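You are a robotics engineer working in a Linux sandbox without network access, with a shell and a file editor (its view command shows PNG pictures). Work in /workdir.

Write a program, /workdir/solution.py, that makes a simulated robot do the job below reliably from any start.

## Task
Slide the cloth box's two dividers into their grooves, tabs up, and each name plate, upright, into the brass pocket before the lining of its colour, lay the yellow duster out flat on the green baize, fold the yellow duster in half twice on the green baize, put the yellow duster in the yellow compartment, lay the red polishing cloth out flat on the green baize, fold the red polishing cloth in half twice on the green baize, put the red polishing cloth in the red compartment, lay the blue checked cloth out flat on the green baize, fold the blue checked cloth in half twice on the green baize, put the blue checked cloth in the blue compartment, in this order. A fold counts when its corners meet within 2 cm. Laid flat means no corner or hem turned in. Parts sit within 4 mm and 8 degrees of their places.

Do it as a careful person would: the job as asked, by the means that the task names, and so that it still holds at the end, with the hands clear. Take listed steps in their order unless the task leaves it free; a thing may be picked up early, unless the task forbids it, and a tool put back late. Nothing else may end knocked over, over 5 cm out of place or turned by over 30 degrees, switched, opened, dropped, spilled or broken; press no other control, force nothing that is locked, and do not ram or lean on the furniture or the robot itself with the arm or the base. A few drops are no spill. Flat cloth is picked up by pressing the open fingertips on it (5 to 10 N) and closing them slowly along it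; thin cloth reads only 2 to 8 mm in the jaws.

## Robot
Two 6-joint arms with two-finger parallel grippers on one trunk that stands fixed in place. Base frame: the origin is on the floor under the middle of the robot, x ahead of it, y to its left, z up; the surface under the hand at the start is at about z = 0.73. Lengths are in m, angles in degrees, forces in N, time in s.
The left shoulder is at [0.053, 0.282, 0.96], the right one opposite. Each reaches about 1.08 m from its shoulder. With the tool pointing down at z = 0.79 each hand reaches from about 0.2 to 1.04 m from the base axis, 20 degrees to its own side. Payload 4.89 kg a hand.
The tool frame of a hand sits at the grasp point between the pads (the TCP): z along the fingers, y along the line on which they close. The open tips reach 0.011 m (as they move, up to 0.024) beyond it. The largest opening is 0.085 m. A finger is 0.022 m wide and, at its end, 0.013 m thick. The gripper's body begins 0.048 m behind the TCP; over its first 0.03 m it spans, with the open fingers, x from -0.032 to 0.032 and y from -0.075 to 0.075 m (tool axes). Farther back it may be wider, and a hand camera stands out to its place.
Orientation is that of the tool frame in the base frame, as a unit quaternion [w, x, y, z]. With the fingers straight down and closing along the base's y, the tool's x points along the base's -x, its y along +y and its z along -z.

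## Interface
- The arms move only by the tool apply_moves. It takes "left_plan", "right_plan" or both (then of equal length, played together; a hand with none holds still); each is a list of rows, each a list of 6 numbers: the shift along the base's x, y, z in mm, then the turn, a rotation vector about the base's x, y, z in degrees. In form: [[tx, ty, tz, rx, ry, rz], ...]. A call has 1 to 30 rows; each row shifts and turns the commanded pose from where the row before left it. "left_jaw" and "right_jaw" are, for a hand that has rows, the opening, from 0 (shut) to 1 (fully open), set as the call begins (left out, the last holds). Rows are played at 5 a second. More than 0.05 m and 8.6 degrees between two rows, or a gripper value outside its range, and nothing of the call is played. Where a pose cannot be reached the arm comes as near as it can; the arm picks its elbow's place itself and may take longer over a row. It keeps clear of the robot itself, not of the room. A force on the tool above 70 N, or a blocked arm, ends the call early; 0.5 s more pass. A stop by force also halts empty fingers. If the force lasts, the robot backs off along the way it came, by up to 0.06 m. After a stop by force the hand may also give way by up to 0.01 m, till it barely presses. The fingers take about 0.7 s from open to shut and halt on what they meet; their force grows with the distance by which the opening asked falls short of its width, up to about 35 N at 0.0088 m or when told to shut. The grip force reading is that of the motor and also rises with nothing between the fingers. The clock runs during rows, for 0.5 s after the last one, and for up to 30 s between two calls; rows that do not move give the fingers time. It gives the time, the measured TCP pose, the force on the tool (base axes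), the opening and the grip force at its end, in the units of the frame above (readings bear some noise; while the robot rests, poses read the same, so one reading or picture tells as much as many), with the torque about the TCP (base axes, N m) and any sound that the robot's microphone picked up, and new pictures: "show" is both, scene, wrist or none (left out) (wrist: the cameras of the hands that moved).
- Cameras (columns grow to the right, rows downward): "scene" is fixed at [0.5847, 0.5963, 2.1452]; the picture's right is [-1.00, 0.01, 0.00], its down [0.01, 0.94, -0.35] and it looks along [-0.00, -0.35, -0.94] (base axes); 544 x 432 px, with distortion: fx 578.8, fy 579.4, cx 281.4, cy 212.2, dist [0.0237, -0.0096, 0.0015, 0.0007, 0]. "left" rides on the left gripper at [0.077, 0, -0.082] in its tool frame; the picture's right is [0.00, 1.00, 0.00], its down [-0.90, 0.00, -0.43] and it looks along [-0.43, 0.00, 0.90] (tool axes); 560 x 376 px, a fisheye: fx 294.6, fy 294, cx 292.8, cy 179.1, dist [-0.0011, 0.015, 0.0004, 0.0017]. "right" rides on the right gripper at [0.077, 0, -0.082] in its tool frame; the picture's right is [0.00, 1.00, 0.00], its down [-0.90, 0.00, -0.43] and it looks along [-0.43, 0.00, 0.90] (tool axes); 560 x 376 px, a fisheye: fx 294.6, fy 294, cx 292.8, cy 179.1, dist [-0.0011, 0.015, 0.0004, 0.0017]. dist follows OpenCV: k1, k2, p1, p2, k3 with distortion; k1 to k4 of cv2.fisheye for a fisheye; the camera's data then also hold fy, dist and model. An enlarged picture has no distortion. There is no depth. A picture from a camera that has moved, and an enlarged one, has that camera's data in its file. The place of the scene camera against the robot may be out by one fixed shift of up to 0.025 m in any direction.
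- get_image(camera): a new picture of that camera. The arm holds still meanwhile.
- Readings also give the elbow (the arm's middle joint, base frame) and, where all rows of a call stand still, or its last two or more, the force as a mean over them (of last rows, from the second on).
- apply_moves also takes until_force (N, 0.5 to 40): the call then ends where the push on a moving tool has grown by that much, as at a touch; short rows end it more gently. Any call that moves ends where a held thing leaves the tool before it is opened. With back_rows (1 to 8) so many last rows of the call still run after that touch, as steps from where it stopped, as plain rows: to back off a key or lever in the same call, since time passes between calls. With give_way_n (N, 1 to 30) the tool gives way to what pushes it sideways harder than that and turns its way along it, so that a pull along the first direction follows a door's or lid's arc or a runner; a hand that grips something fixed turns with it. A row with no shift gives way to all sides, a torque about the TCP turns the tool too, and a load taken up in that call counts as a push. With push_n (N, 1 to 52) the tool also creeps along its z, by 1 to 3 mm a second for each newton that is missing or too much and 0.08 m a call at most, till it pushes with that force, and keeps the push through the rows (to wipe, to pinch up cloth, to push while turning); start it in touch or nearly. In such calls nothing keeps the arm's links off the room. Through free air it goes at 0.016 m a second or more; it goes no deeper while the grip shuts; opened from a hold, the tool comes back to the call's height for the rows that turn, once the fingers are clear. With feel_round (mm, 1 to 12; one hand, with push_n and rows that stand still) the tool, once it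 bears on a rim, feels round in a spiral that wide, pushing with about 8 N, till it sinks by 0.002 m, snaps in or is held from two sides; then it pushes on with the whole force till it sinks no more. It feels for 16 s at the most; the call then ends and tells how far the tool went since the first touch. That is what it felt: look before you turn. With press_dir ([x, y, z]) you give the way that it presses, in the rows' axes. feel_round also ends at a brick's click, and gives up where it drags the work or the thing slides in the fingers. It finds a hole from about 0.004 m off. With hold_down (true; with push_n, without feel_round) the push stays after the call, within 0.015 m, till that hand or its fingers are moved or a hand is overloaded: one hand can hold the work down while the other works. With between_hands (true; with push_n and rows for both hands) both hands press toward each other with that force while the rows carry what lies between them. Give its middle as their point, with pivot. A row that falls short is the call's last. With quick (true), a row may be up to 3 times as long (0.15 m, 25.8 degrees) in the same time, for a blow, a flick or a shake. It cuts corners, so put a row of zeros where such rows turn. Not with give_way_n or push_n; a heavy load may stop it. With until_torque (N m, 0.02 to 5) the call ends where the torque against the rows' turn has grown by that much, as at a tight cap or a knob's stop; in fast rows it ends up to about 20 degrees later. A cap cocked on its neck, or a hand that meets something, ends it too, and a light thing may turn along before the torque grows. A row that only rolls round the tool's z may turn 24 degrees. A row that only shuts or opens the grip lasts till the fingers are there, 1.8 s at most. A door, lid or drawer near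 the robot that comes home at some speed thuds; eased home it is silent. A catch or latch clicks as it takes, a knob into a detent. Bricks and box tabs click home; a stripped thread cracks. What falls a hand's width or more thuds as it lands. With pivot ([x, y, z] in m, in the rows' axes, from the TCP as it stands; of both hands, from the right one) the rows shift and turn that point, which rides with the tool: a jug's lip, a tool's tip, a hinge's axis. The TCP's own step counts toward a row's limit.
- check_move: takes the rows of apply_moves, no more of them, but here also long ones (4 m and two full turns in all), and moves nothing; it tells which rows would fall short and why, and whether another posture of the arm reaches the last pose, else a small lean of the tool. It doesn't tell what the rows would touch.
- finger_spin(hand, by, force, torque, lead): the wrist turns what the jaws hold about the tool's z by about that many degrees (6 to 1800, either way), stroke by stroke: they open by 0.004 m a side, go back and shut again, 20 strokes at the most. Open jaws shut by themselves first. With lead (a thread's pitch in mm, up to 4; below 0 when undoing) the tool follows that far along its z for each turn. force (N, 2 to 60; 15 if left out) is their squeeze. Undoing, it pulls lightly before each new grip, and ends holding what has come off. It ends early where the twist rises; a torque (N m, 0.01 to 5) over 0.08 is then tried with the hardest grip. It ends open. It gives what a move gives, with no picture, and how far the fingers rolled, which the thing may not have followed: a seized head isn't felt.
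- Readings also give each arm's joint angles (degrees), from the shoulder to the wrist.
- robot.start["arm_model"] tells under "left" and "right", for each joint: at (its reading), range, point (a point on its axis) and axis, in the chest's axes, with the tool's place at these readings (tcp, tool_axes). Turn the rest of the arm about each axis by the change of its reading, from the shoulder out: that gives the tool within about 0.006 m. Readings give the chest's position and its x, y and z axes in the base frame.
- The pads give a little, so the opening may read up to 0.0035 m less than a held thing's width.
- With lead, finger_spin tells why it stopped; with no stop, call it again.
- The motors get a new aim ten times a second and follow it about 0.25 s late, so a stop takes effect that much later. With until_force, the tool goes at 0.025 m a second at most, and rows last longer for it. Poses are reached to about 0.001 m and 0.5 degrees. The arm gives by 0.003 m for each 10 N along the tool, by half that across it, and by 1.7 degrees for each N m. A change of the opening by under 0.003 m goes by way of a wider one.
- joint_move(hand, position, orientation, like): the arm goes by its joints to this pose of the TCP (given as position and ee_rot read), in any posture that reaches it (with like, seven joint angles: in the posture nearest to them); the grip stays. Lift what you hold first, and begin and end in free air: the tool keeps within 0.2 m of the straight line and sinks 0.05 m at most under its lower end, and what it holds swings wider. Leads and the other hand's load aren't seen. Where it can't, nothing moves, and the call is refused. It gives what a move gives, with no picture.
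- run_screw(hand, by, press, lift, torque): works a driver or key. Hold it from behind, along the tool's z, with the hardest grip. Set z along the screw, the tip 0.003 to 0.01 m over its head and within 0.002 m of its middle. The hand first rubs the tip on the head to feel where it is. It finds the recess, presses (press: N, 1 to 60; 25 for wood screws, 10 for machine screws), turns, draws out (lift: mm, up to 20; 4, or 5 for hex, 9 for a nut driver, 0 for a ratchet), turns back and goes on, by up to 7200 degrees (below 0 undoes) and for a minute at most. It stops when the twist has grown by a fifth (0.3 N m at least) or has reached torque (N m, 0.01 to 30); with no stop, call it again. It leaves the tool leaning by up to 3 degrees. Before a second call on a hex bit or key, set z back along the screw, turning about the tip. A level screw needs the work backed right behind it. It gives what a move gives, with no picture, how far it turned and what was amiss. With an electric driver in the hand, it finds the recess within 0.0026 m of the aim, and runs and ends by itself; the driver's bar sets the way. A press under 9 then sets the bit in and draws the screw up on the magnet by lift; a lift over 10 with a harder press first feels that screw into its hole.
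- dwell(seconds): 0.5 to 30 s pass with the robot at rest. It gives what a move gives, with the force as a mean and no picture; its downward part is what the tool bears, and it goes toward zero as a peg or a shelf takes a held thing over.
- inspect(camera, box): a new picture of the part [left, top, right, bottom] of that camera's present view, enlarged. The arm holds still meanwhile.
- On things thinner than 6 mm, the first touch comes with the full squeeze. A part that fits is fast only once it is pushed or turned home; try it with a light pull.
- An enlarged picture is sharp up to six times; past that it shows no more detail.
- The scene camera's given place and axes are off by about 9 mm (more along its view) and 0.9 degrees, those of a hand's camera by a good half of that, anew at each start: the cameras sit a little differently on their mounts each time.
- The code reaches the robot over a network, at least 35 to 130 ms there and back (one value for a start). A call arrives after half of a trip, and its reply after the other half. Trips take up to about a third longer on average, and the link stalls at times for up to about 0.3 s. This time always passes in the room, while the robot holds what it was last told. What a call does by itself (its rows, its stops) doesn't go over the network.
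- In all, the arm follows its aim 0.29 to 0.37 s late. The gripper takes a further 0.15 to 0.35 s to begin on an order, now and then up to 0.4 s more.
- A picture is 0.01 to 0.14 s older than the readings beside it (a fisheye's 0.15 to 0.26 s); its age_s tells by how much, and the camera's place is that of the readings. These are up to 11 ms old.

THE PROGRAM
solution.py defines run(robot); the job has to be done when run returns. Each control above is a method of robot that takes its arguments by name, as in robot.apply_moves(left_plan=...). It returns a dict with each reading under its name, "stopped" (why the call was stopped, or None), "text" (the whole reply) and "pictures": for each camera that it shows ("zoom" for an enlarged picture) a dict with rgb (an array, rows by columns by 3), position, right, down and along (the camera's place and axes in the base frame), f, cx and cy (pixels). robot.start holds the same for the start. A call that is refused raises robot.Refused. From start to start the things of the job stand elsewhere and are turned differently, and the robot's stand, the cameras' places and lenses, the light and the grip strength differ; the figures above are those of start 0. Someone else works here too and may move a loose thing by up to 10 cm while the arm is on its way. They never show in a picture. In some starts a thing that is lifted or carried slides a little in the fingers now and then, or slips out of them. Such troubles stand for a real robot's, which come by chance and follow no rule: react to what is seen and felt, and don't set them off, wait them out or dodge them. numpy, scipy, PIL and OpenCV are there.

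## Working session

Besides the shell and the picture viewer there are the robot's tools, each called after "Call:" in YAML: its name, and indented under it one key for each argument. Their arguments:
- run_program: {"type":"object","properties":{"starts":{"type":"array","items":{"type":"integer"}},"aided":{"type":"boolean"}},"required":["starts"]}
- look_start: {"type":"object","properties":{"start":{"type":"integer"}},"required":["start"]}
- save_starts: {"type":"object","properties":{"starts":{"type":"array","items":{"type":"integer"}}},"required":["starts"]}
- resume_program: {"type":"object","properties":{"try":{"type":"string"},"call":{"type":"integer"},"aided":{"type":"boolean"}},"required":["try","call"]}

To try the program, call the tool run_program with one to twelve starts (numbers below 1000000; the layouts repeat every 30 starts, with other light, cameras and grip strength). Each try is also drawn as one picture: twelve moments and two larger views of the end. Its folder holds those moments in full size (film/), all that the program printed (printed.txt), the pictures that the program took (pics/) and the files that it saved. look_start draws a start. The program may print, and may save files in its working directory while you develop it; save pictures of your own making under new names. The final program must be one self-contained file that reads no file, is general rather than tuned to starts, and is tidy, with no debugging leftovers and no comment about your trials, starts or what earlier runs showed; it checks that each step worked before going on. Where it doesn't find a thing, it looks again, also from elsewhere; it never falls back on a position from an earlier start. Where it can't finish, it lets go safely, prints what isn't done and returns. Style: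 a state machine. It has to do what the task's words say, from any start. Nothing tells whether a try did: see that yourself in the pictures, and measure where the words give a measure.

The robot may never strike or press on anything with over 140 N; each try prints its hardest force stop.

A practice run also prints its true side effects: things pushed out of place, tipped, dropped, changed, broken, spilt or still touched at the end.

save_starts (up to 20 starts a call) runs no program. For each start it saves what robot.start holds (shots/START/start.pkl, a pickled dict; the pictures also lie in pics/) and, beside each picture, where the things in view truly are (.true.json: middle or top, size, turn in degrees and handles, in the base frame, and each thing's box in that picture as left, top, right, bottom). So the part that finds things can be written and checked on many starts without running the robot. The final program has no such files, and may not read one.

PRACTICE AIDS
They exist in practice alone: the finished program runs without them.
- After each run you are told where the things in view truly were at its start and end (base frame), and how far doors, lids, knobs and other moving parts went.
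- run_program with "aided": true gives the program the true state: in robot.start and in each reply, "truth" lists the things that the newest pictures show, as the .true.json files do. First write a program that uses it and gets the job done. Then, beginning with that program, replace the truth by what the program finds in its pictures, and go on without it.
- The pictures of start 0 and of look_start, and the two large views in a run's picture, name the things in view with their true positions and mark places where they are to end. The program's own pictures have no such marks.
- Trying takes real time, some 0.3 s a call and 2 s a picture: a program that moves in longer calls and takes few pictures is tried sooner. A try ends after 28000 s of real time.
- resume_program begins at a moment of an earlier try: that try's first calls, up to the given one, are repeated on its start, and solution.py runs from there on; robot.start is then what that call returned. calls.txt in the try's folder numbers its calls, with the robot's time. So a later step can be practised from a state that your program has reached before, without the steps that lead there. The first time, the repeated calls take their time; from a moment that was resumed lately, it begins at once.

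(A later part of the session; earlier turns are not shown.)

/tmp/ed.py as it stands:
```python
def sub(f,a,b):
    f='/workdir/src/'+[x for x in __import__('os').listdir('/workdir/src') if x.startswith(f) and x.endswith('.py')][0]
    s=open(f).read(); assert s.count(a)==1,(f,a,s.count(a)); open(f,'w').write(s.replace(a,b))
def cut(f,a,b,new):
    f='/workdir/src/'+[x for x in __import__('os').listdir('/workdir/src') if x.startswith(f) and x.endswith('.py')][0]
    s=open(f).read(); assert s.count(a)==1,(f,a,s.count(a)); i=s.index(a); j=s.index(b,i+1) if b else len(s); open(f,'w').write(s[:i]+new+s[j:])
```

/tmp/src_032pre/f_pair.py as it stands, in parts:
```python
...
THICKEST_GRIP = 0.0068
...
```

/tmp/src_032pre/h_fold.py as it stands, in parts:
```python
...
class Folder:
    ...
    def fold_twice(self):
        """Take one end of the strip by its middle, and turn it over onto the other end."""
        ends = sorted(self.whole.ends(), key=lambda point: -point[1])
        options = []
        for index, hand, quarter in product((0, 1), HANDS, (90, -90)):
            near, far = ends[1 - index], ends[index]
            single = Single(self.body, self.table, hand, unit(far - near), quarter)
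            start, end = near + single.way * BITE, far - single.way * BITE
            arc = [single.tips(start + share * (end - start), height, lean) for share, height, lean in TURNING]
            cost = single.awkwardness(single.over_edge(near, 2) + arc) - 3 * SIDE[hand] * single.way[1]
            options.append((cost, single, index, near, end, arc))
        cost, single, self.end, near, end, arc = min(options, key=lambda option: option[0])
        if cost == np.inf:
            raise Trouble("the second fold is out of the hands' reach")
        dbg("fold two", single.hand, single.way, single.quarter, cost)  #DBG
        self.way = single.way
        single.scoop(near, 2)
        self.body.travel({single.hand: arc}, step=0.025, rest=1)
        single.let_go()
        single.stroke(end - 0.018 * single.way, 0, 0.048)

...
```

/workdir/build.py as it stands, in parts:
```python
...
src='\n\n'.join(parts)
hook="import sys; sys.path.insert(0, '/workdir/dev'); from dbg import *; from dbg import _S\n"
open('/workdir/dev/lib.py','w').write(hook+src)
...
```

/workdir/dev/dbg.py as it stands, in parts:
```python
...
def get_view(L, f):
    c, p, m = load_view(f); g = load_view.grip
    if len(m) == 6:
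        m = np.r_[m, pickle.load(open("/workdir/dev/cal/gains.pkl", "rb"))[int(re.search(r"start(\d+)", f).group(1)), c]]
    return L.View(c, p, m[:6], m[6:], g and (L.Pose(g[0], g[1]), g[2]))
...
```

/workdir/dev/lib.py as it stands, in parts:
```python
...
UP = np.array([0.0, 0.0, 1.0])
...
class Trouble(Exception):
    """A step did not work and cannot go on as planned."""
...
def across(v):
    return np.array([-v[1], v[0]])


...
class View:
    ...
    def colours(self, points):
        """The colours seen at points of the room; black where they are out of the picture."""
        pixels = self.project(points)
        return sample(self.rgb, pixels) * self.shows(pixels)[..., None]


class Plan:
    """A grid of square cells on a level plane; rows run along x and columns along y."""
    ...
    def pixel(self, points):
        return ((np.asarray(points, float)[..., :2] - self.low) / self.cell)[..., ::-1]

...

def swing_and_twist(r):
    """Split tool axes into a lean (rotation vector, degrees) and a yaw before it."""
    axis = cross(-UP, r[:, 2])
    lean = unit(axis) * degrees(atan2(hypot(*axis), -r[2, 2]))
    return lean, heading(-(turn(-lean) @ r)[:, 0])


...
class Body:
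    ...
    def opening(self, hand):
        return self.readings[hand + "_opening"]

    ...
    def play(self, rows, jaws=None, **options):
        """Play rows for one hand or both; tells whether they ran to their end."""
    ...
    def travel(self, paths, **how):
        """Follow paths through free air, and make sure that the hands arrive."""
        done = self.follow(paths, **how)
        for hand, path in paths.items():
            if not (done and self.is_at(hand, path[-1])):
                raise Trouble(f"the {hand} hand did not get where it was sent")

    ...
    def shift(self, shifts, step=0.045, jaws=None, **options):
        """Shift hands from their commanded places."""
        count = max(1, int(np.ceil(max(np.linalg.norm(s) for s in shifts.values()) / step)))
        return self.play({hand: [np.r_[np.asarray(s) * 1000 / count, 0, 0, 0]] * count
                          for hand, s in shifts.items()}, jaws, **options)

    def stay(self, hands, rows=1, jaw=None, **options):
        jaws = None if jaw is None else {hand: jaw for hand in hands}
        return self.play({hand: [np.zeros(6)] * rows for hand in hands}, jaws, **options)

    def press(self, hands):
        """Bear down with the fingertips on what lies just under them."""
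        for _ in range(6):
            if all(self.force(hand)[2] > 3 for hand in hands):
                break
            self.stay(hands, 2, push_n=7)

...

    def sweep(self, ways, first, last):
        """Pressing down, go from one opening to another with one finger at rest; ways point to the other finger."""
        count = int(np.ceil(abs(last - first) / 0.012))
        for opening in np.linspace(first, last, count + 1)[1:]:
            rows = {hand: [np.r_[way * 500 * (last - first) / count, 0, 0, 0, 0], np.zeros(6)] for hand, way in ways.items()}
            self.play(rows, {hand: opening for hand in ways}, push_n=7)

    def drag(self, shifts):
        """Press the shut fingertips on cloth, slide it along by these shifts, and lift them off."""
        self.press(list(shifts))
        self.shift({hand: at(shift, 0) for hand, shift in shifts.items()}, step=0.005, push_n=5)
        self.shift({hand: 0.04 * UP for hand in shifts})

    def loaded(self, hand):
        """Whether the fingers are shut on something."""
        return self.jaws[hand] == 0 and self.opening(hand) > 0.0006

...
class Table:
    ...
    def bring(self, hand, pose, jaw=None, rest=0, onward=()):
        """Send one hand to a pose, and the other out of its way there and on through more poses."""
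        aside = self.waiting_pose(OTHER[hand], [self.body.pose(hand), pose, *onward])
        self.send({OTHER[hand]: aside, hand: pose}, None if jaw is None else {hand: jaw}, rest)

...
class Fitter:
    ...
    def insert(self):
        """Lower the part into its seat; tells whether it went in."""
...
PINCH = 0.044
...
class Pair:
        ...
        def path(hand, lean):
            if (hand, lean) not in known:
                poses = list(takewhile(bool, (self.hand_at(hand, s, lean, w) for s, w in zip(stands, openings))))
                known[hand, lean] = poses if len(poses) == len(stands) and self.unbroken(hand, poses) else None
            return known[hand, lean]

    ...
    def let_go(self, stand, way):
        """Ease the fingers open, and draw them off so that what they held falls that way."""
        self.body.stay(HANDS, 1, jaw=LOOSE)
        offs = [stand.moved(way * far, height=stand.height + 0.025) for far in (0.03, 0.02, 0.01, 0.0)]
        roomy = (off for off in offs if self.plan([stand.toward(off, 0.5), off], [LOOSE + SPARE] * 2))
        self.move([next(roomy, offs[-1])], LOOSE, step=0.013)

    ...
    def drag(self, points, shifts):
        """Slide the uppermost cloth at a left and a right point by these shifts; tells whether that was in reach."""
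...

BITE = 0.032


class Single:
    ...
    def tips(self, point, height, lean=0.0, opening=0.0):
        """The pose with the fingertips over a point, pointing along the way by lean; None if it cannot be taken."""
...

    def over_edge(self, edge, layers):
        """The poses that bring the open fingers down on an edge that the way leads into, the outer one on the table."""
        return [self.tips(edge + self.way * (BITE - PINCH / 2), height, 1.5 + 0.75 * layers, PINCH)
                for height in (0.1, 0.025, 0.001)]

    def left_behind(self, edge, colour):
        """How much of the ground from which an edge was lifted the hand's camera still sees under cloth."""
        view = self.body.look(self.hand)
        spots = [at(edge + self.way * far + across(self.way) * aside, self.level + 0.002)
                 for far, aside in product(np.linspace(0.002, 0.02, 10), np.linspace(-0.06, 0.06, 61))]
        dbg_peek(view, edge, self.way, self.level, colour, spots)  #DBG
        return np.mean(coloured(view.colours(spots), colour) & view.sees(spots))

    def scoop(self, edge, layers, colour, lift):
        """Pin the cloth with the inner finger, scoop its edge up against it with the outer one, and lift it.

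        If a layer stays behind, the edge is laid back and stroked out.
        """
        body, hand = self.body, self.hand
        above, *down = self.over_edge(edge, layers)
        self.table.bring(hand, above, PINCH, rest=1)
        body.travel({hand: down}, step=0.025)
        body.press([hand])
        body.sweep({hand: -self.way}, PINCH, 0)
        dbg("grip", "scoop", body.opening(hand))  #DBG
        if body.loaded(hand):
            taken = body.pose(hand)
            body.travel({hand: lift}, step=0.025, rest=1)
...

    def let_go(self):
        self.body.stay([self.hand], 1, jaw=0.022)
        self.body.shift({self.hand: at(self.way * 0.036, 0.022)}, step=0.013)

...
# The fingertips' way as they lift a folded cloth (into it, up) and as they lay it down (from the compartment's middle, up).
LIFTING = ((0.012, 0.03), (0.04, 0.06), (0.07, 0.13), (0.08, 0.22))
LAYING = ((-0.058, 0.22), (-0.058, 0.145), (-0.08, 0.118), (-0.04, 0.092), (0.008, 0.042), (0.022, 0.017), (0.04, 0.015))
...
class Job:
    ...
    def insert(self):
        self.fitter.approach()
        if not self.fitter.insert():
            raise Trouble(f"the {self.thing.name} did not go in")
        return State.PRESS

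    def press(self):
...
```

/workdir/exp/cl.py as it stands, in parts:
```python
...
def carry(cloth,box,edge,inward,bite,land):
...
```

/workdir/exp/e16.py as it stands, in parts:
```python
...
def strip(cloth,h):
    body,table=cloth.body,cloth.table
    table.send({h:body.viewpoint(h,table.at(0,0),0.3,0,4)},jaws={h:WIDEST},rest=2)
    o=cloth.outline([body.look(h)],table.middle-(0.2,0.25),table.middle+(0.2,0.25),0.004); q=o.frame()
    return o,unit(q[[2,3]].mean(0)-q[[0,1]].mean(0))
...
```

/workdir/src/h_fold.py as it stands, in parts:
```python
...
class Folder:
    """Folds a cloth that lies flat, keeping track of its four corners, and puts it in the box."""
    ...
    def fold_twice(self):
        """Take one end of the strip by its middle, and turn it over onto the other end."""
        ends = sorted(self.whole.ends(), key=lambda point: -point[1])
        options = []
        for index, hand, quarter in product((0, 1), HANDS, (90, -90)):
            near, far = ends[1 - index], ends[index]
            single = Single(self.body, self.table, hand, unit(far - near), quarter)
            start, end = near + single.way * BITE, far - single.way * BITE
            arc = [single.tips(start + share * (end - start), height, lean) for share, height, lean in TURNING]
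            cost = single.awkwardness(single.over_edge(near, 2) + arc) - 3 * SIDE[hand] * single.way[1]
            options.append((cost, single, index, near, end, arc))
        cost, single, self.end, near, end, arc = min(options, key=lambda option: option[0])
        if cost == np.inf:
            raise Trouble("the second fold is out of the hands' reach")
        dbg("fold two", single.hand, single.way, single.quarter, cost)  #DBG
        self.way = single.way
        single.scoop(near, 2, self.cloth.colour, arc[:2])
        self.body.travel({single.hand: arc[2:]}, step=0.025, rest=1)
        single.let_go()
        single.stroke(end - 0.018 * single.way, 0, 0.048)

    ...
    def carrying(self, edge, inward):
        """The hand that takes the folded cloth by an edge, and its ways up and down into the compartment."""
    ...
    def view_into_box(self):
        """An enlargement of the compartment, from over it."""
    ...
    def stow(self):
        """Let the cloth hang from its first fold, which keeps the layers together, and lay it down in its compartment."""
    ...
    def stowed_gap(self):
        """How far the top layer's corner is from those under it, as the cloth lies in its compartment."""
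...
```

View /workdir/v/a.png

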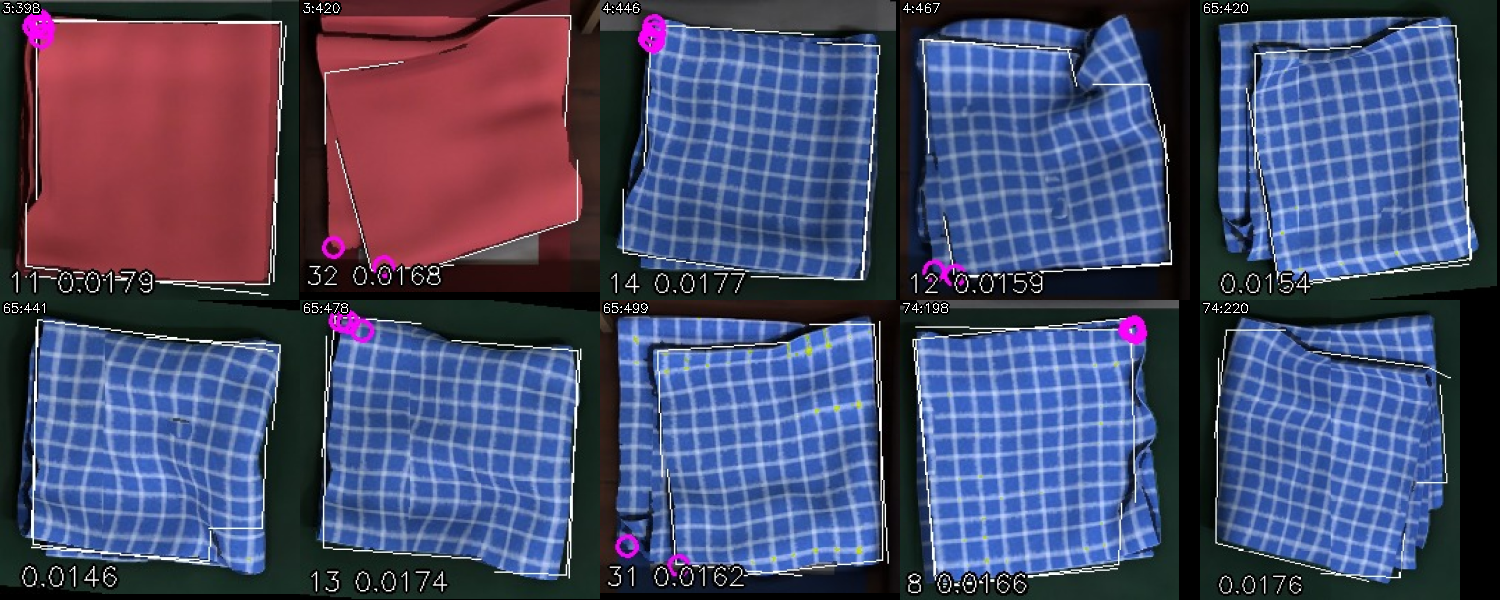

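```bash
cd /workdir; sed -n '/    def carrying/,/    def view_into_box/p;/    def stow(self)/,/    def stowed_gap/p' /tmp/src_031pre/h_fold.py; grep -n "LIFTING =\|LAYING =" /tmp/src_031pre/g_cloth.py; cat dev/t_ratio.py | head -30; cat dev/t_boxed.py; grep -h -E "GAP3|carry " runs/0{29,30}_start*/log.txt | wc -l
```

```text
    def carrying(self, hinge):
        """The hand that takes the folded cloth by its last fold, and its ways up and down into the compartment."""
        place = self.cloth.box.compartment(self.cloth.colour)
        way = place.r[:2, 1] * np.sign(place.r[0, 1])
        options = []
        for hand, quarter, flip in product(HANDS, (90, -90), (-1, 1)):
            taker = Single(self.body, self.table, hand, self.way, quarter)
            layer = Single(self.body, self.table, hand, way, flip * quarter)
            up = [taker.tips(hinge + self.way * (BITE + far), height) for far, height in LIFTING]
            for lean in range(0, 49, 8):
                down = [layer.tips(place.p[:2] + way * far, height, lean, LOOSE) for far, height in LAYING + LEAVING]
                if all(down):
                    cost = taker.awkwardness(taker.over_edge(hinge) + up + down) + lean + 10 * flip
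                    options.append((cost, taker, up, down, -way + flip * np.sign(across(self.way)[0]) * across(way)))
                    break
        cost, *best = min(options, key=lambda option: option[0], default=[np.inf])
        if cost == np.inf:
            raise Trouble(f"no hand can take the {self.cloth.name} to its compartment")
        dbg("carry", best[0].hand, best[0].quarter, cost, swing_and_twist(best[2][-1].r), best[3])  #DBG
        return best

    def view_into_box(self):
    def stow(self):
        """Let the folded cloth hang from its last fold, and lay it down in its compartment."""
        body = self.body
        hinge = self.whole.edge_middles(self.way, self.whole.frame().mean(axis=0))[0]
        self.hand = self.carrying(hinge)[0].hand
        self.empty = self.view_into_box()
        taker, up, down, self.open_corner = self.carrying(hinge)
        hand = taker.hand
        self.table.make_way(hand, *down)
        taker.scoop(hinge)
        body.travel({hand: up}, step=0.03)
        body.travel({hand: down[:1]}, step=0.035, rest=2)
        body.travel({hand: down[1:3]}, step=0.02)
        body.travel({hand: down[3:len(LAYING)]}, step=0.01, until_force=10)
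        body.stay([hand], 1, jaw=LOOSE)
        body.travel({hand: down[len(LAYING):]}, step=0.02)

    def stowed_gap(self):
13:LIFTING = ((0.02, 0.05), (0.07, 0.13), (0.08, 0.22))
14:LAYING = ((-0.058, 0.22), (-0.058, 0.145), (-0.08, 0.118), (-0.04, 0.092), (0.008, 0.042), (0.022, 0.017), (0.04, 0.015))
import sys,re,glob; import lib as L; from dbg import *; import dbg as D
L._S['off']=True
def cases(runs):
    for d in runs:
        empty=None; seen=0
        for l in open(d+'/log.txt'):
            m=re.match(r'\[c(\d+) t\d+ r\d+\] (carry|STOWED) (.*)',l)
            if not m: continue
            c=int(m.group(1))
            if m.group(2)=='carry': empty=c
            else:
                w=m.group(3).replace('[',' ').replace(']',' ').split()
                yield d,w[0],L.Pose.flat(*map(float,w[1:5])),f'{d}/views/{empty:04d}.pkl',f'{d}/views/{c:04d}.pkl',c
if __name__=='__main__':
    T=[]
    for d,colour,place,e,n,c in cases(sorted(glob.glob('../runs/029_start*'))):
        plan=L.Plan(place.p[:2]-0.125,place.p[:2]+0.125,place.p[2]+0.004,0.001)
        now,before=(cv2.GaussianBlur(get_view(L,f).colours(plan.points),(0,0),1) for f in (n,e))
        ratio=np.max((now+4)/(before+4),axis=-1)
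        im=cv2.applyColorMap(np.uint8(np.clip((ratio-0.7)/0.9,0,1)*255),cv2.COLORMAP_TURBO)
        t=np.hstack([np.uint8(now.clip(0,255))[::-1,::-1,::-1],im[::-1,::-1]]); t=cv2.resize(t,(370,185)); cv2.putText(t,d.split('start')[1]+f':{c}',(2,12),0,0.45,(255,255,255),1); T.append(t)
    while len(T)%4: T.append(0*T[0])
    cv2.imwrite('../v/a.png',np.vstack([np.hstack(T[i:i+4]) for i in range(0,len(T),4)]))
from t_ratio import *
import types
T=[]
for d,colour,place,e,n,c in cases(sorted(g for r in sys.argv[1:] for g in glob.glob(f'../runs/{r}_start*'))):
    f=L.Folder.__new__(L.Folder); f.cloth=types.SimpleNamespace(colour=colour,box=types.SimpleNamespace(compartment=lambda c:place))
    f.empty=get_view(L,e); f.view_into_box=lambda:get_view(L,n); f.open_corner=np.array([-1,-1.]); 
    for l in open(d+'/log.txt'):
        m=re.match(r'\[c(\d+) .*carry.*\[(.*)\]$',l.strip())
        if m and int(m.group(1))<c: f.open_corner=np.array(m.group(2).split(),float)
    ims=[]; D.dbg_image=L.dbg_image=lambda name,rgb: ims.append(rgb)
    try: g=f.stowed_gap()
    except Exception as x: print(d,c,x); continue
    print(d[-2:],c,round(g*1000) if g<9 else g,end='; '); t=np.hstack([cv2.resize(np.uint8(im)[...,::-1],(190,190)) for im in ims[1:]]); cv2.putText(t,d.split('start')[1]+f':{c} {g*1000:.0f}',(2,12),0,0.45,(255,255,255),1); T.append(t)
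while len(T)%7: T.append(0*T[0])
cv2.imwrite('../v/a.png',np.vstack([np.hstack(T[i:i+7]) for i in range(0,len(T),7)]))
164
```

```bash
cd /workdir; cat > /tmp/e2.py <<'E'
import sys; sys.path.insert(0,'/workdir/dev')
from ed import *
cut('f_','    def over_edge(self, edge, layers):','    def let_go(self):\n        self.body.stay([self.hand]','''    def over_edge(self, edge, layers):
        """The poses that bring the open fingers down on an edge that the way leads into, the outer one on the table."""
        return [self.tips(edge + self.way * (BITE - PINCH / 2), height, straddling(layers, PINCH), PINCH)
                for height in (0.1, 0.025, 0.001)]

    def scoop(self, edge, layers):
        """Pin the cloth with the inner finger, and scoop all layers of its edge up against it with the outer one.

        A thick grip is a wad that leaves some layers loose: that is stroked out, and the edge is taken a little off.
        """
        body, hand = self.body, self.hand
        self.table.bring(hand, self.over_edge(edge, layers)[0], PINCH, rest=1)
        for aside in (0.0, 0.007, -0.007):
            down = self.over_edge(edge + across(self.way) * aside + self.way * aside / 2, layers)[1:]
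            if not all(down):
                break
            body.travel({hand: down}, step=0.025)
            body.press([hand])
            body.sweep({hand: -self.way}, PINCH, 0, layers)
            dbg("grip", "scoop", body.opening(hand))  #DBG
            if body.loaded(hand) and body.opening(hand) < THICKEST_GRIP:
                return
            body.sweep({hand: -self.way}, 0, PINCH, layers)
            body.shift({hand: 0.025 * UP})
        raise Trouble("the cloth's edge was not caught")

''')
sub('f_','BITE = 0.032\n','BITE = 0.032\nTHICKEST_GRIP = 0.0072\n')
sub('b_','''def swing_and_twist(r):''','''def straddling(layers, opening):
    """The lean at which one fingertip rests on so many layers of cloth, and the other on the table beside them."""
    return min(degrees(0.00095 * layers / (max(opening, 0.006) + 0.013)), 9.0)


def swing_and_twist(r):''')
cut('b_','    def sweep(self, ways, first, last):','    def drag(self, shifts):','''    def sweep(self, ways, first, last, layers=0):
        """Pressing down, go from one opening to another with one finger at rest; ways point to the other finger.

        If the finger at rest stands on layers of cloth, the hand leans so that the other one stays on the table.
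        """
        openings = np.linspace(first, last, int(np.ceil(abs(last - first) / 0.012)) + 1)
        for before, after in zip(openings, openings[1:]):
            lean = straddling(layers, after) - straddling(layers, before)
            rows = {hand: [np.r_[way * 500 * (after - before), 0, across(way) * lean, 0], np.zeros(6)]
                    for hand, way in ways.items()}
            self.play(rows, {hand: after for hand in ways}, push_n=9 if layers and after < before else 7)

''')
sub('g_','LIFTING = ((0.012, 0.03), (0.04, 0.06), (0.07, 0.13), (0.08, 0.22))','LIFTING = ((0.02, 0.05), (0.07, 0.13), (0.08, 0.22))')
sub('h_','''        single.scoop(near, 2, self.cloth.colour, arc[:2])
        self.body.travel({single.hand: arc[2:]}, step=0.025, rest=1)''','''        single.scoop(near, 2)
        self.body.travel({single.hand: arc}, step=0.025, rest=1)''')
old=open('/tmp/src_031pre/h_fold.py').read()
seg=lambda a,b: old[old.index(a):old.index(b)]
cut('h_','    def carrying(self','    def view_into_box(self):',seg('    def carrying(self','    def view_into_box').replace('over_edge(hinge)','over_edge(hinge, 3)'))
cut('h_','    def stow(self):','    def stowed_gap(self):',seg('    def stow(self):','    def stowed_gap').replace('scoop(hinge)','scoop(hinge, 3)'))
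E
python3 /tmp/e2.py; python3 build.py; cat > dev/t_box3.py <<'E'
from t_ratio import *
import types
T=[]; seen=set(); lo,hi=int(sys.argv[1]),int(sys.argv[2]); px=int(sys.argv[3]); k=0
for d,colour,place,e,n,c in cases(sorted(g for r in sys.argv[4:] for g in glob.glob(f'../runs/{r}_start*'))):
    k+=1
    if not lo<=k<hi: continue
    f=L.Folder.__new__(L.Folder); f.cloth=types.SimpleNamespace(colour=colour,box=types.SimpleNamespace(compartment=lambda c:place))
    f.empty=get_view(L,e); v=get_view(L,n); f.view_into_box=lambda:v; f.open_corner=np.array([-1,-1.]); flip=''
    for l in open(d+'/log.txt'):
        m=re.match(r'\[c(\d+) .*carry.*\[(.*)\]$',l.strip())
        if m and int(m.group(1))<c: f.open_corner=np.array(m.group(2).split(),float)
        m=re.match(r'\[c(\d+) .*fold two \w+ \[(.*)\]',l)
        if m and int(m.group(1))<c: w=np.array(m.group(2).split(),float)
    flip='F' if f.open_corner[1]*-w[1]>0 else ''
    tops=[]; real=L.top_layer; L.top_layer=lambda *a:(tops.append(real(*a)),tops[-1])[1]
    try: g=f.stowed_gap()
    except Exception as x: print(d,c,repr(x)); continue
    finally: L.top_layer=real
    plan=L.Plan(place.p[:2]-0.095,place.p[:2]+0.095,place.p[2]+0.004,0.19/px)
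    im=np.ascontiguousarray(np.uint8(np.clip(v.colours(plan.points)*1.3,0,255))[...,::-1]); P=lambda p:tuple(int(x) for x in plan.pixel(p))
    for p in f.whole.points[::4]: cv2.circle(im,P(p),0,(255,255,255),-1)
    for p in tops[0].points[::6]: cv2.circle(im,P(p),0,(0,255,0),-1)
    u,s,_=f.mending; cv2.circle(im,P(u),4,(255,0,255),1); cv2.line(im,P(u),P(u+s),(0,255,255),2)
    t=np.ascontiguousarray(im[::-1,::-1]); cv2.putText(t,d.split('start')[1]+f':{c}{"m" if (d,e) in seen else flip} {g*1000:.0f}',(2,12),0,0.45,(255,255,255),1); T.append(t); seen.add((d,e))
n=2000//px
while len(T)%n: T.append(0*T[0])
cv2.imwrite('../v/a.png',np.vstack([np.hstack(T[i:i+n]) for i in range(0,len(T),n)])); print(k)
E
cd dev; python3 t_box3.py 0 99 222 029 030
```

```text
58
```

View /workdir/v/a.png

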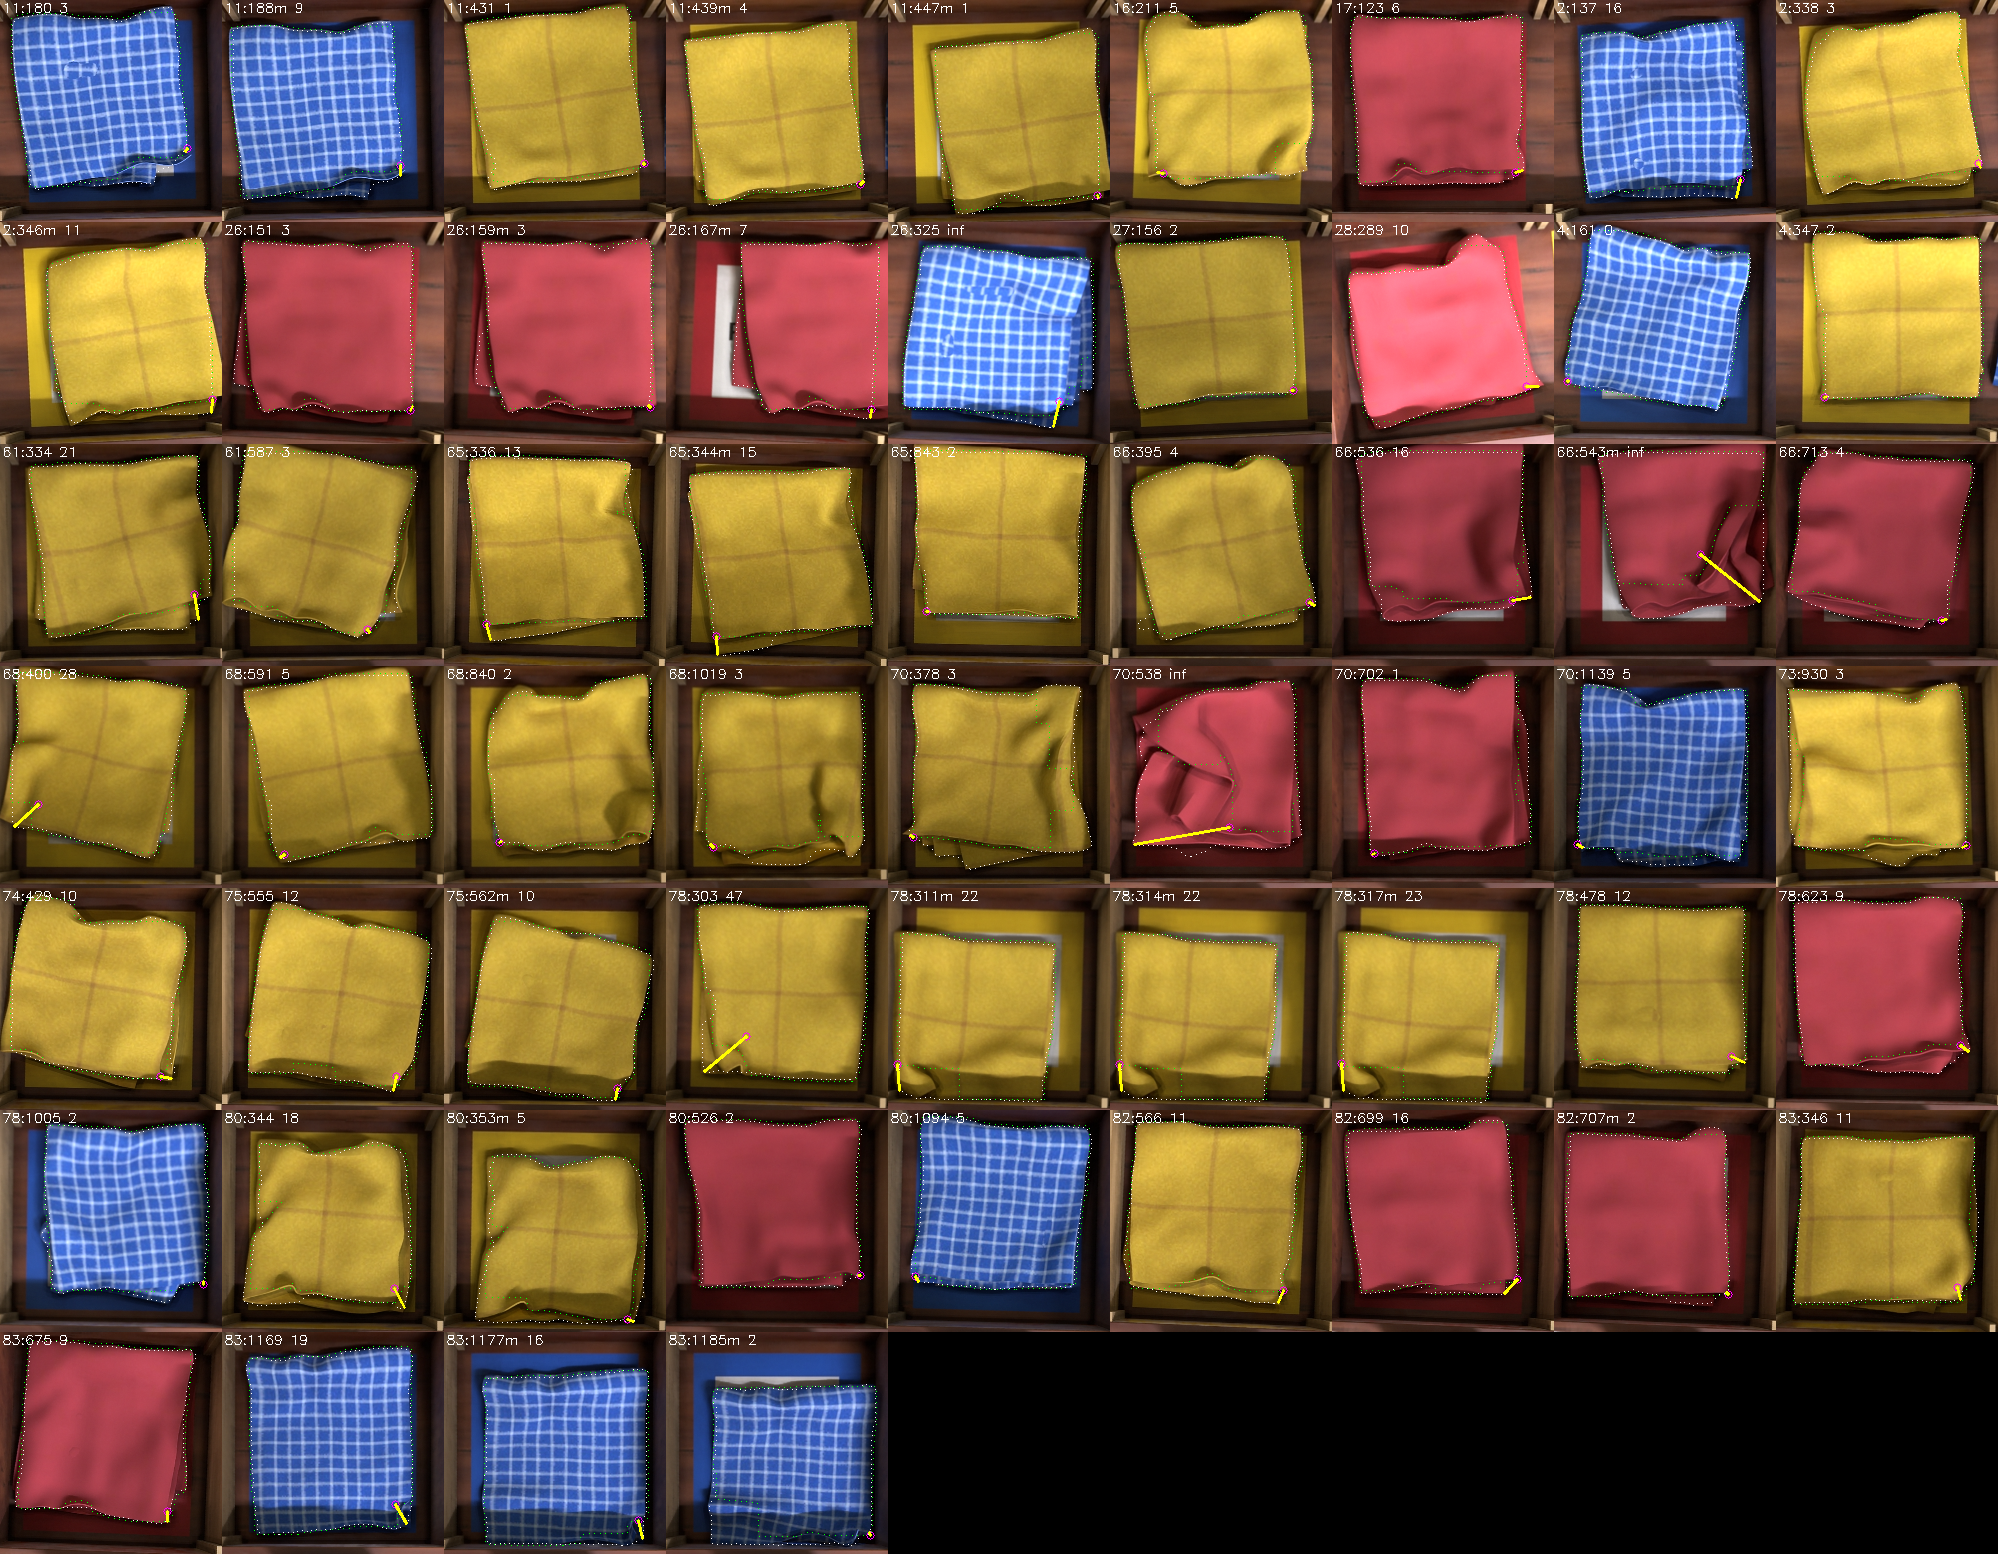

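```bash
cd /workdir; wc -l src/*.py; cat src/h_fold.py
```

```text
   415 src/a_geometry.py
   312 src/b_robot.py
   239 src/c_table.py
   461 src/d_things.py
   333 src/dd_stray.py
   159 src/e_outline.py
   287 src/f_pair.py
   250 src/g_cloth.py
   185 src/h_fold.py
   278 src/z_job.py
  2919 total
# ---------------------------------------------------------------- folding and stowing

def is_packet(whole, top):
    """Whether a cloth's outline and its top layer are those of one that is folded twice."""
    return np.all(np.abs(np.array(whole.size()) - SIDE_LENGTH / 2) < 0.026) and top.area > 0.0125


class Folder:
    """Folds a cloth that lies flat, keeping track of its four corners, and puts it in the box."""

    def __init__(self, cloth, flat):
        self.cloth, self.body, self.table, self.pair = cloth, cloth.body, cloth.table, cloth.pair
        near_right, far_right, far_left, near_left = flat.squared()[0]
        self.lower = np.array([far_left, far_right])
        self.upper = np.array([near_left, near_right])
        self.whole = flat
        self.way = self.end = self.mending = None
        self.hand = self.empty = self.open_corner = None

    def examine(self):
        """Look at the folded cloth; gives its top layer."""
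        self.whole, views = self.cloth.look(0.004)
        frame = [at(point, self.table.level) for point in self.whole.frame()]
        return top_layer([self.body.zoom(view, frame) for view in views], self.cloth.colour, self.whole)

    def fold_once(self):
        """Take the near hem by its ends, and turn it over onto the far one."""
        pair = self.pair
        hold = on_hem("hem", *self.upper, self.lower[0] - self.upper[0])
        goal = on_hem("hem", *self.lower, -hold.inward)
        stand, way = Stand.on(hold.a, hold.b), -goal.inward
        end = Stand.on(goal.a, goal.b).moved(-way * (HEM_BEYOND_TIPS - HEM_INSET), height=0.01, span=stand.span)
        arc = [stand.toward(end, share).moved(height=height)
               for share, height in ((0.25, 0.04), (0.5, 0.085), (0.73, 0.07), (0.93, 0.025))] + [end]
        if not pair.prepare(stand, arc):
            raise Trouble("the first fold is out of the hands' reach")
        dbg("fold one", way, np.array(stand), np.array(end), pair.leans)  #DBG
        pair.pinch(stand, hold.inward)
        pair.move(arc, step=0.025, rest=1)
        pair.let_go(end, way)
        pair.iron(end, way)

    def first_gap(self):
        """How far apart the corners are that the first fold should bring together."""
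        top = self.examine()
        self.upper = top.own_corners()[[2, 1]]
        self.lower = np.array([self.whole.within(corner) for corner in self.lower])
        gap = max(scatter(corners) for corners in zip(self.upper, self.lower, self.whole.quadrilateral()[[2, 1]]))
        width, length = self.whole.size()
        dbg("GAP1", round(gap, 4), (self.upper - self.lower).ravel(), top.squared()[1][[2, 1]], round(width, 4), round(length, 4))  #DBG
        dbg_outline("strip", top, [*self.upper, *self.lower], f"{gap * 1000:.0f}")  #DBG
        neat = abs(width - SIDE_LENGTH / 2) < 0.022 and abs(length - SIDE_LENGTH) < 0.025 and top.area > 0.028
        return gap if neat else np.inf

    def match_first(self):
        """Slide the upper corners onto the lower ones."""
        for inset in (0.024, 0.04, 0.06, 0.08):
            if self.pair.drag(self.upper - [[inset, 0.022], [inset, -0.022]], self.lower - self.upper - [0.002, 0]):
                break

    def fold_twice(self):
        """Take one end of the strip by its middle, and turn it over onto the other end."""
        ends = sorted(self.whole.ends(), key=lambda point: -point[1])
        options = []
        for index, hand, quarter in product((0, 1), HANDS, (90, -90)):
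            near, far = ends[1 - index], ends[index]
            single = Single(self.body, self.table, hand, unit(far - near), quarter)
            start, end = near + single.way * BITE, far - single.way * BITE
            arc = [single.tips(start + share * (end - start), height, lean) for share, height, lean in TURNING]
            cost = single.awkwardness(single.over_edge(near, 2) + arc) - 3 * SIDE[hand] * single.way[1]
            options.append((cost, single, index, near, end, arc))
        cost, single, self.end, near, end, arc = min(options, key=lambda option: option[0])
        if cost == np.inf:
            raise Trouble("the second fold is out of the hands' reach")
        dbg("fold two", single.hand, single.way, single.quarter, cost)  #DBG
        self.way = single.way
        single.scoop(near, 2)
        self.body.travel({single.hand: arc}, step=0.025, rest=1)
        single.let_go()
        single.stroke(end - 0.018 * single.way, 0, 0.048)

    def four_corners(self, top):
        """The corners of the twice folded cloth, from its top layer down.

        Those of the lower half are where they were last seen, unless one of them shows elsewhere.
        """
        uppermost, outermost = top.own_corners()[2 - self.end], self.whole.quadrilateral()[2 - self.end]
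        under = (self.upper - self.lower)[1 - self.end]
        turned = np.array([uppermost, self.whole.within(uppermost + under - 2 * (under @ self.way) * self.way)])
        lying = np.array([self.whole.within(corners[self.end]) for corners in (self.upper, self.lower)])
        if np.linalg.norm(turned - outermost, axis=1).min() > 0.007:
            lying += min(outermost - lying, key=np.linalg.norm)
        return np.vstack([turned, lying])

    def second_gap(self):
        """How far apart the four corners are; notes the top layer's corner and the shift that would mend that."""
        top = self.examine()
        corners = self.four_corners(top)
        gap = scatter([*corners, self.whole.quadrilateral()[2 - self.end]])
        dbg("GAP2", round(gap, 4), (corners[:3] - corners[3]).ravel(), top.squared()[1][2 - self.end], np.array(self.whole.size()), top.area)  #DBG
        dbg_outline("packet", top, corners, f"{gap * 1000:.0f}")  #DBG
        self.mending = corners[0], corners[2:].mean(axis=0) - corners[:2].mean(axis=0), 0.0
        return gap if is_packet(self.whole, top) else np.inf

    def match_second(self):
        """Slide the upper half onto the lower one."""
        corner, shift, floor = self.mending
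        point = corner + unit(self.whole.middle - corner) * 0.04
        single = handiest(self.body, self.table, point, self.way, floor=floor)
        if single:
            single.touch(point)
            self.body.drag({single.hand: shift})

    def carrying(self, hinge):
        """The hand that takes the folded cloth by its last fold, and its ways up and down into the compartment."""
        place = self.cloth.box.compartment(self.cloth.colour)
        way = place.r[:2, 1] * np.sign(place.r[0, 1])
        options = []
        for hand, quarter, flip in product(HANDS, (90, -90), (-1, 1)):
            taker = Single(self.body, self.table, hand, self.way, quarter)
            layer = Single(self.body, self.table, hand, way, flip * quarter)
            up = [taker.tips(hinge + self.way * (BITE + far), height) for far, height in LIFTING]
            for lean in range(0, 49, 8):
                down = [layer.tips(place.p[:2] + way * far, height, lean, LOOSE) for far, height in LAYING + LEAVING]
                if all(down):
                    cost = taker.awkwardness(taker.over_edge(hinge, 3) + up + down) + lean + 10 * flip
                    options.append((cost, taker, up, down, -way + flip * np.sign(across(self.way)[0]) * across(way)))
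                    break
        cost, *best = min(options, key=lambda option: option[0], default=[np.inf])
        if cost == np.inf:
            raise Trouble(f"no hand can take the {self.cloth.name} to its compartment")
        dbg("carry", best[0].hand, best[0].quarter, cost, swing_and_twist(best[2][-1].r), best[3])  #DBG
        return best

    def view_into_box(self):
        """An enlargement of the compartment, from over it."""
        body, box, hand = self.body, self.cloth.box, self.hand
        for _ in range(2):
            self.table.bring(hand, body.viewpoint(hand, box.compartment(self.cloth.colour).p, 0.26, 0, 8), WIDEST, rest=2)
            view = body.look(hand)
            if box.fit([view]):
                return body.zoom(view, box.compartment(self.cloth.colour)(rectangle(0.09, 0.09, 0.02)), 0.03)
            box.locate()
        raise Trouble(f"the {self.cloth.colour} compartment was not made out")

    def stow(self):
        """Let the folded cloth hang from its last fold, and lay it down in its compartment."""
        body = self.body
        hinge = self.whole.edge_middles(self.way, self.whole.frame().mean(axis=0))[0]
        self.hand = self.carrying(hinge)[0].hand
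        self.empty = self.view_into_box()
        taker, up, down, self.open_corner = self.carrying(hinge)
        hand = taker.hand
        self.table.make_way(hand, *down)
        taker.scoop(hinge, 3)
        body.travel({hand: up}, step=0.03)
        body.travel({hand: down[:1]}, step=0.035, rest=2)
        body.travel({hand: down[1:3]}, step=0.02)
        body.travel({hand: down[3:len(LAYING)]}, step=0.01, until_force=10)
        body.stay([hand], 1, jaw=LOOSE)
        body.travel({hand: down[len(LAYING):]}, step=0.02)

    def stowed_gap(self):
        """How far the top layer's corner is from those under it, as the cloth lies in its compartment."""
        view, colour = self.view_into_box(), self.cloth.colour
        place = self.cloth.box.compartment(colour)
        plan = Plan(place.p[:2] - 0.125, place.p[:2] + 0.125, place.p[2] + 0.004, 0.001)
        now, before = (cv2.GaussianBlur(seen.colours(plan.points), (0, 0), 1) for seen in (view, self.empty))
        gain = np.max((now + 4) / (before + 4), axis=-1)
        wood = np.float32(coloured(before, "mahogany") & coloured(now, "mahogany"))
        light = cv2.GaussianBlur(gain * wood, (0, 0), 25) / (cv2.GaussianBlur(wood, (0, 0), 25) + 1e-9)
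        floor, label = (plan.region(place(rectangle(*half))) for half in ((0.084, 0.0875), (0.0525, 0.056)))
        mask = coloured(now, colour) & floor & ((gain > 1.09 * light) | label)
        _S["picture"] = now * (0.6 + 0.4 * mask[..., None])  #DBG
        dbg("STOWED", colour, place.p, place.yaw)  #DBG
        patch = biggest_patch(morph(morph(mask, cv2.MORPH_OPEN, 3), cv2.MORPH_CLOSE, 7))
        self.whole = Outline(morph(morph(patch, cv2.MORPH_CLOSE, 21), cv2.MORPH_OPEN, 9), plan)
        dbg_outline("stowed", self.whole)  #DBG
        top = top_layer([view], colour, self.whole)
        upper, lower = (max(corners, key=lambda corner: corner @ self.open_corner)
                        for corners in (top.own_corners(), self.whole.quadrilateral()))
        self.mending, self.way = (upper, lower - upper, FLOOR + 0.002), place.r[:2, 0]
        dbg("GAP3", round(np.linalg.norm(lower - upper), 4), upper - lower, np.array(self.whole.size()), top.area, self.whole.middle - place.p[:2])  #DBG
        dbg_outline("boxed", top, [upper, lower], f"{np.linalg.norm(lower - upper) * 1000:.0f}")  #DBG
        return np.linalg.norm(lower - upper) if is_packet(self.whole, top) else np.inf
```

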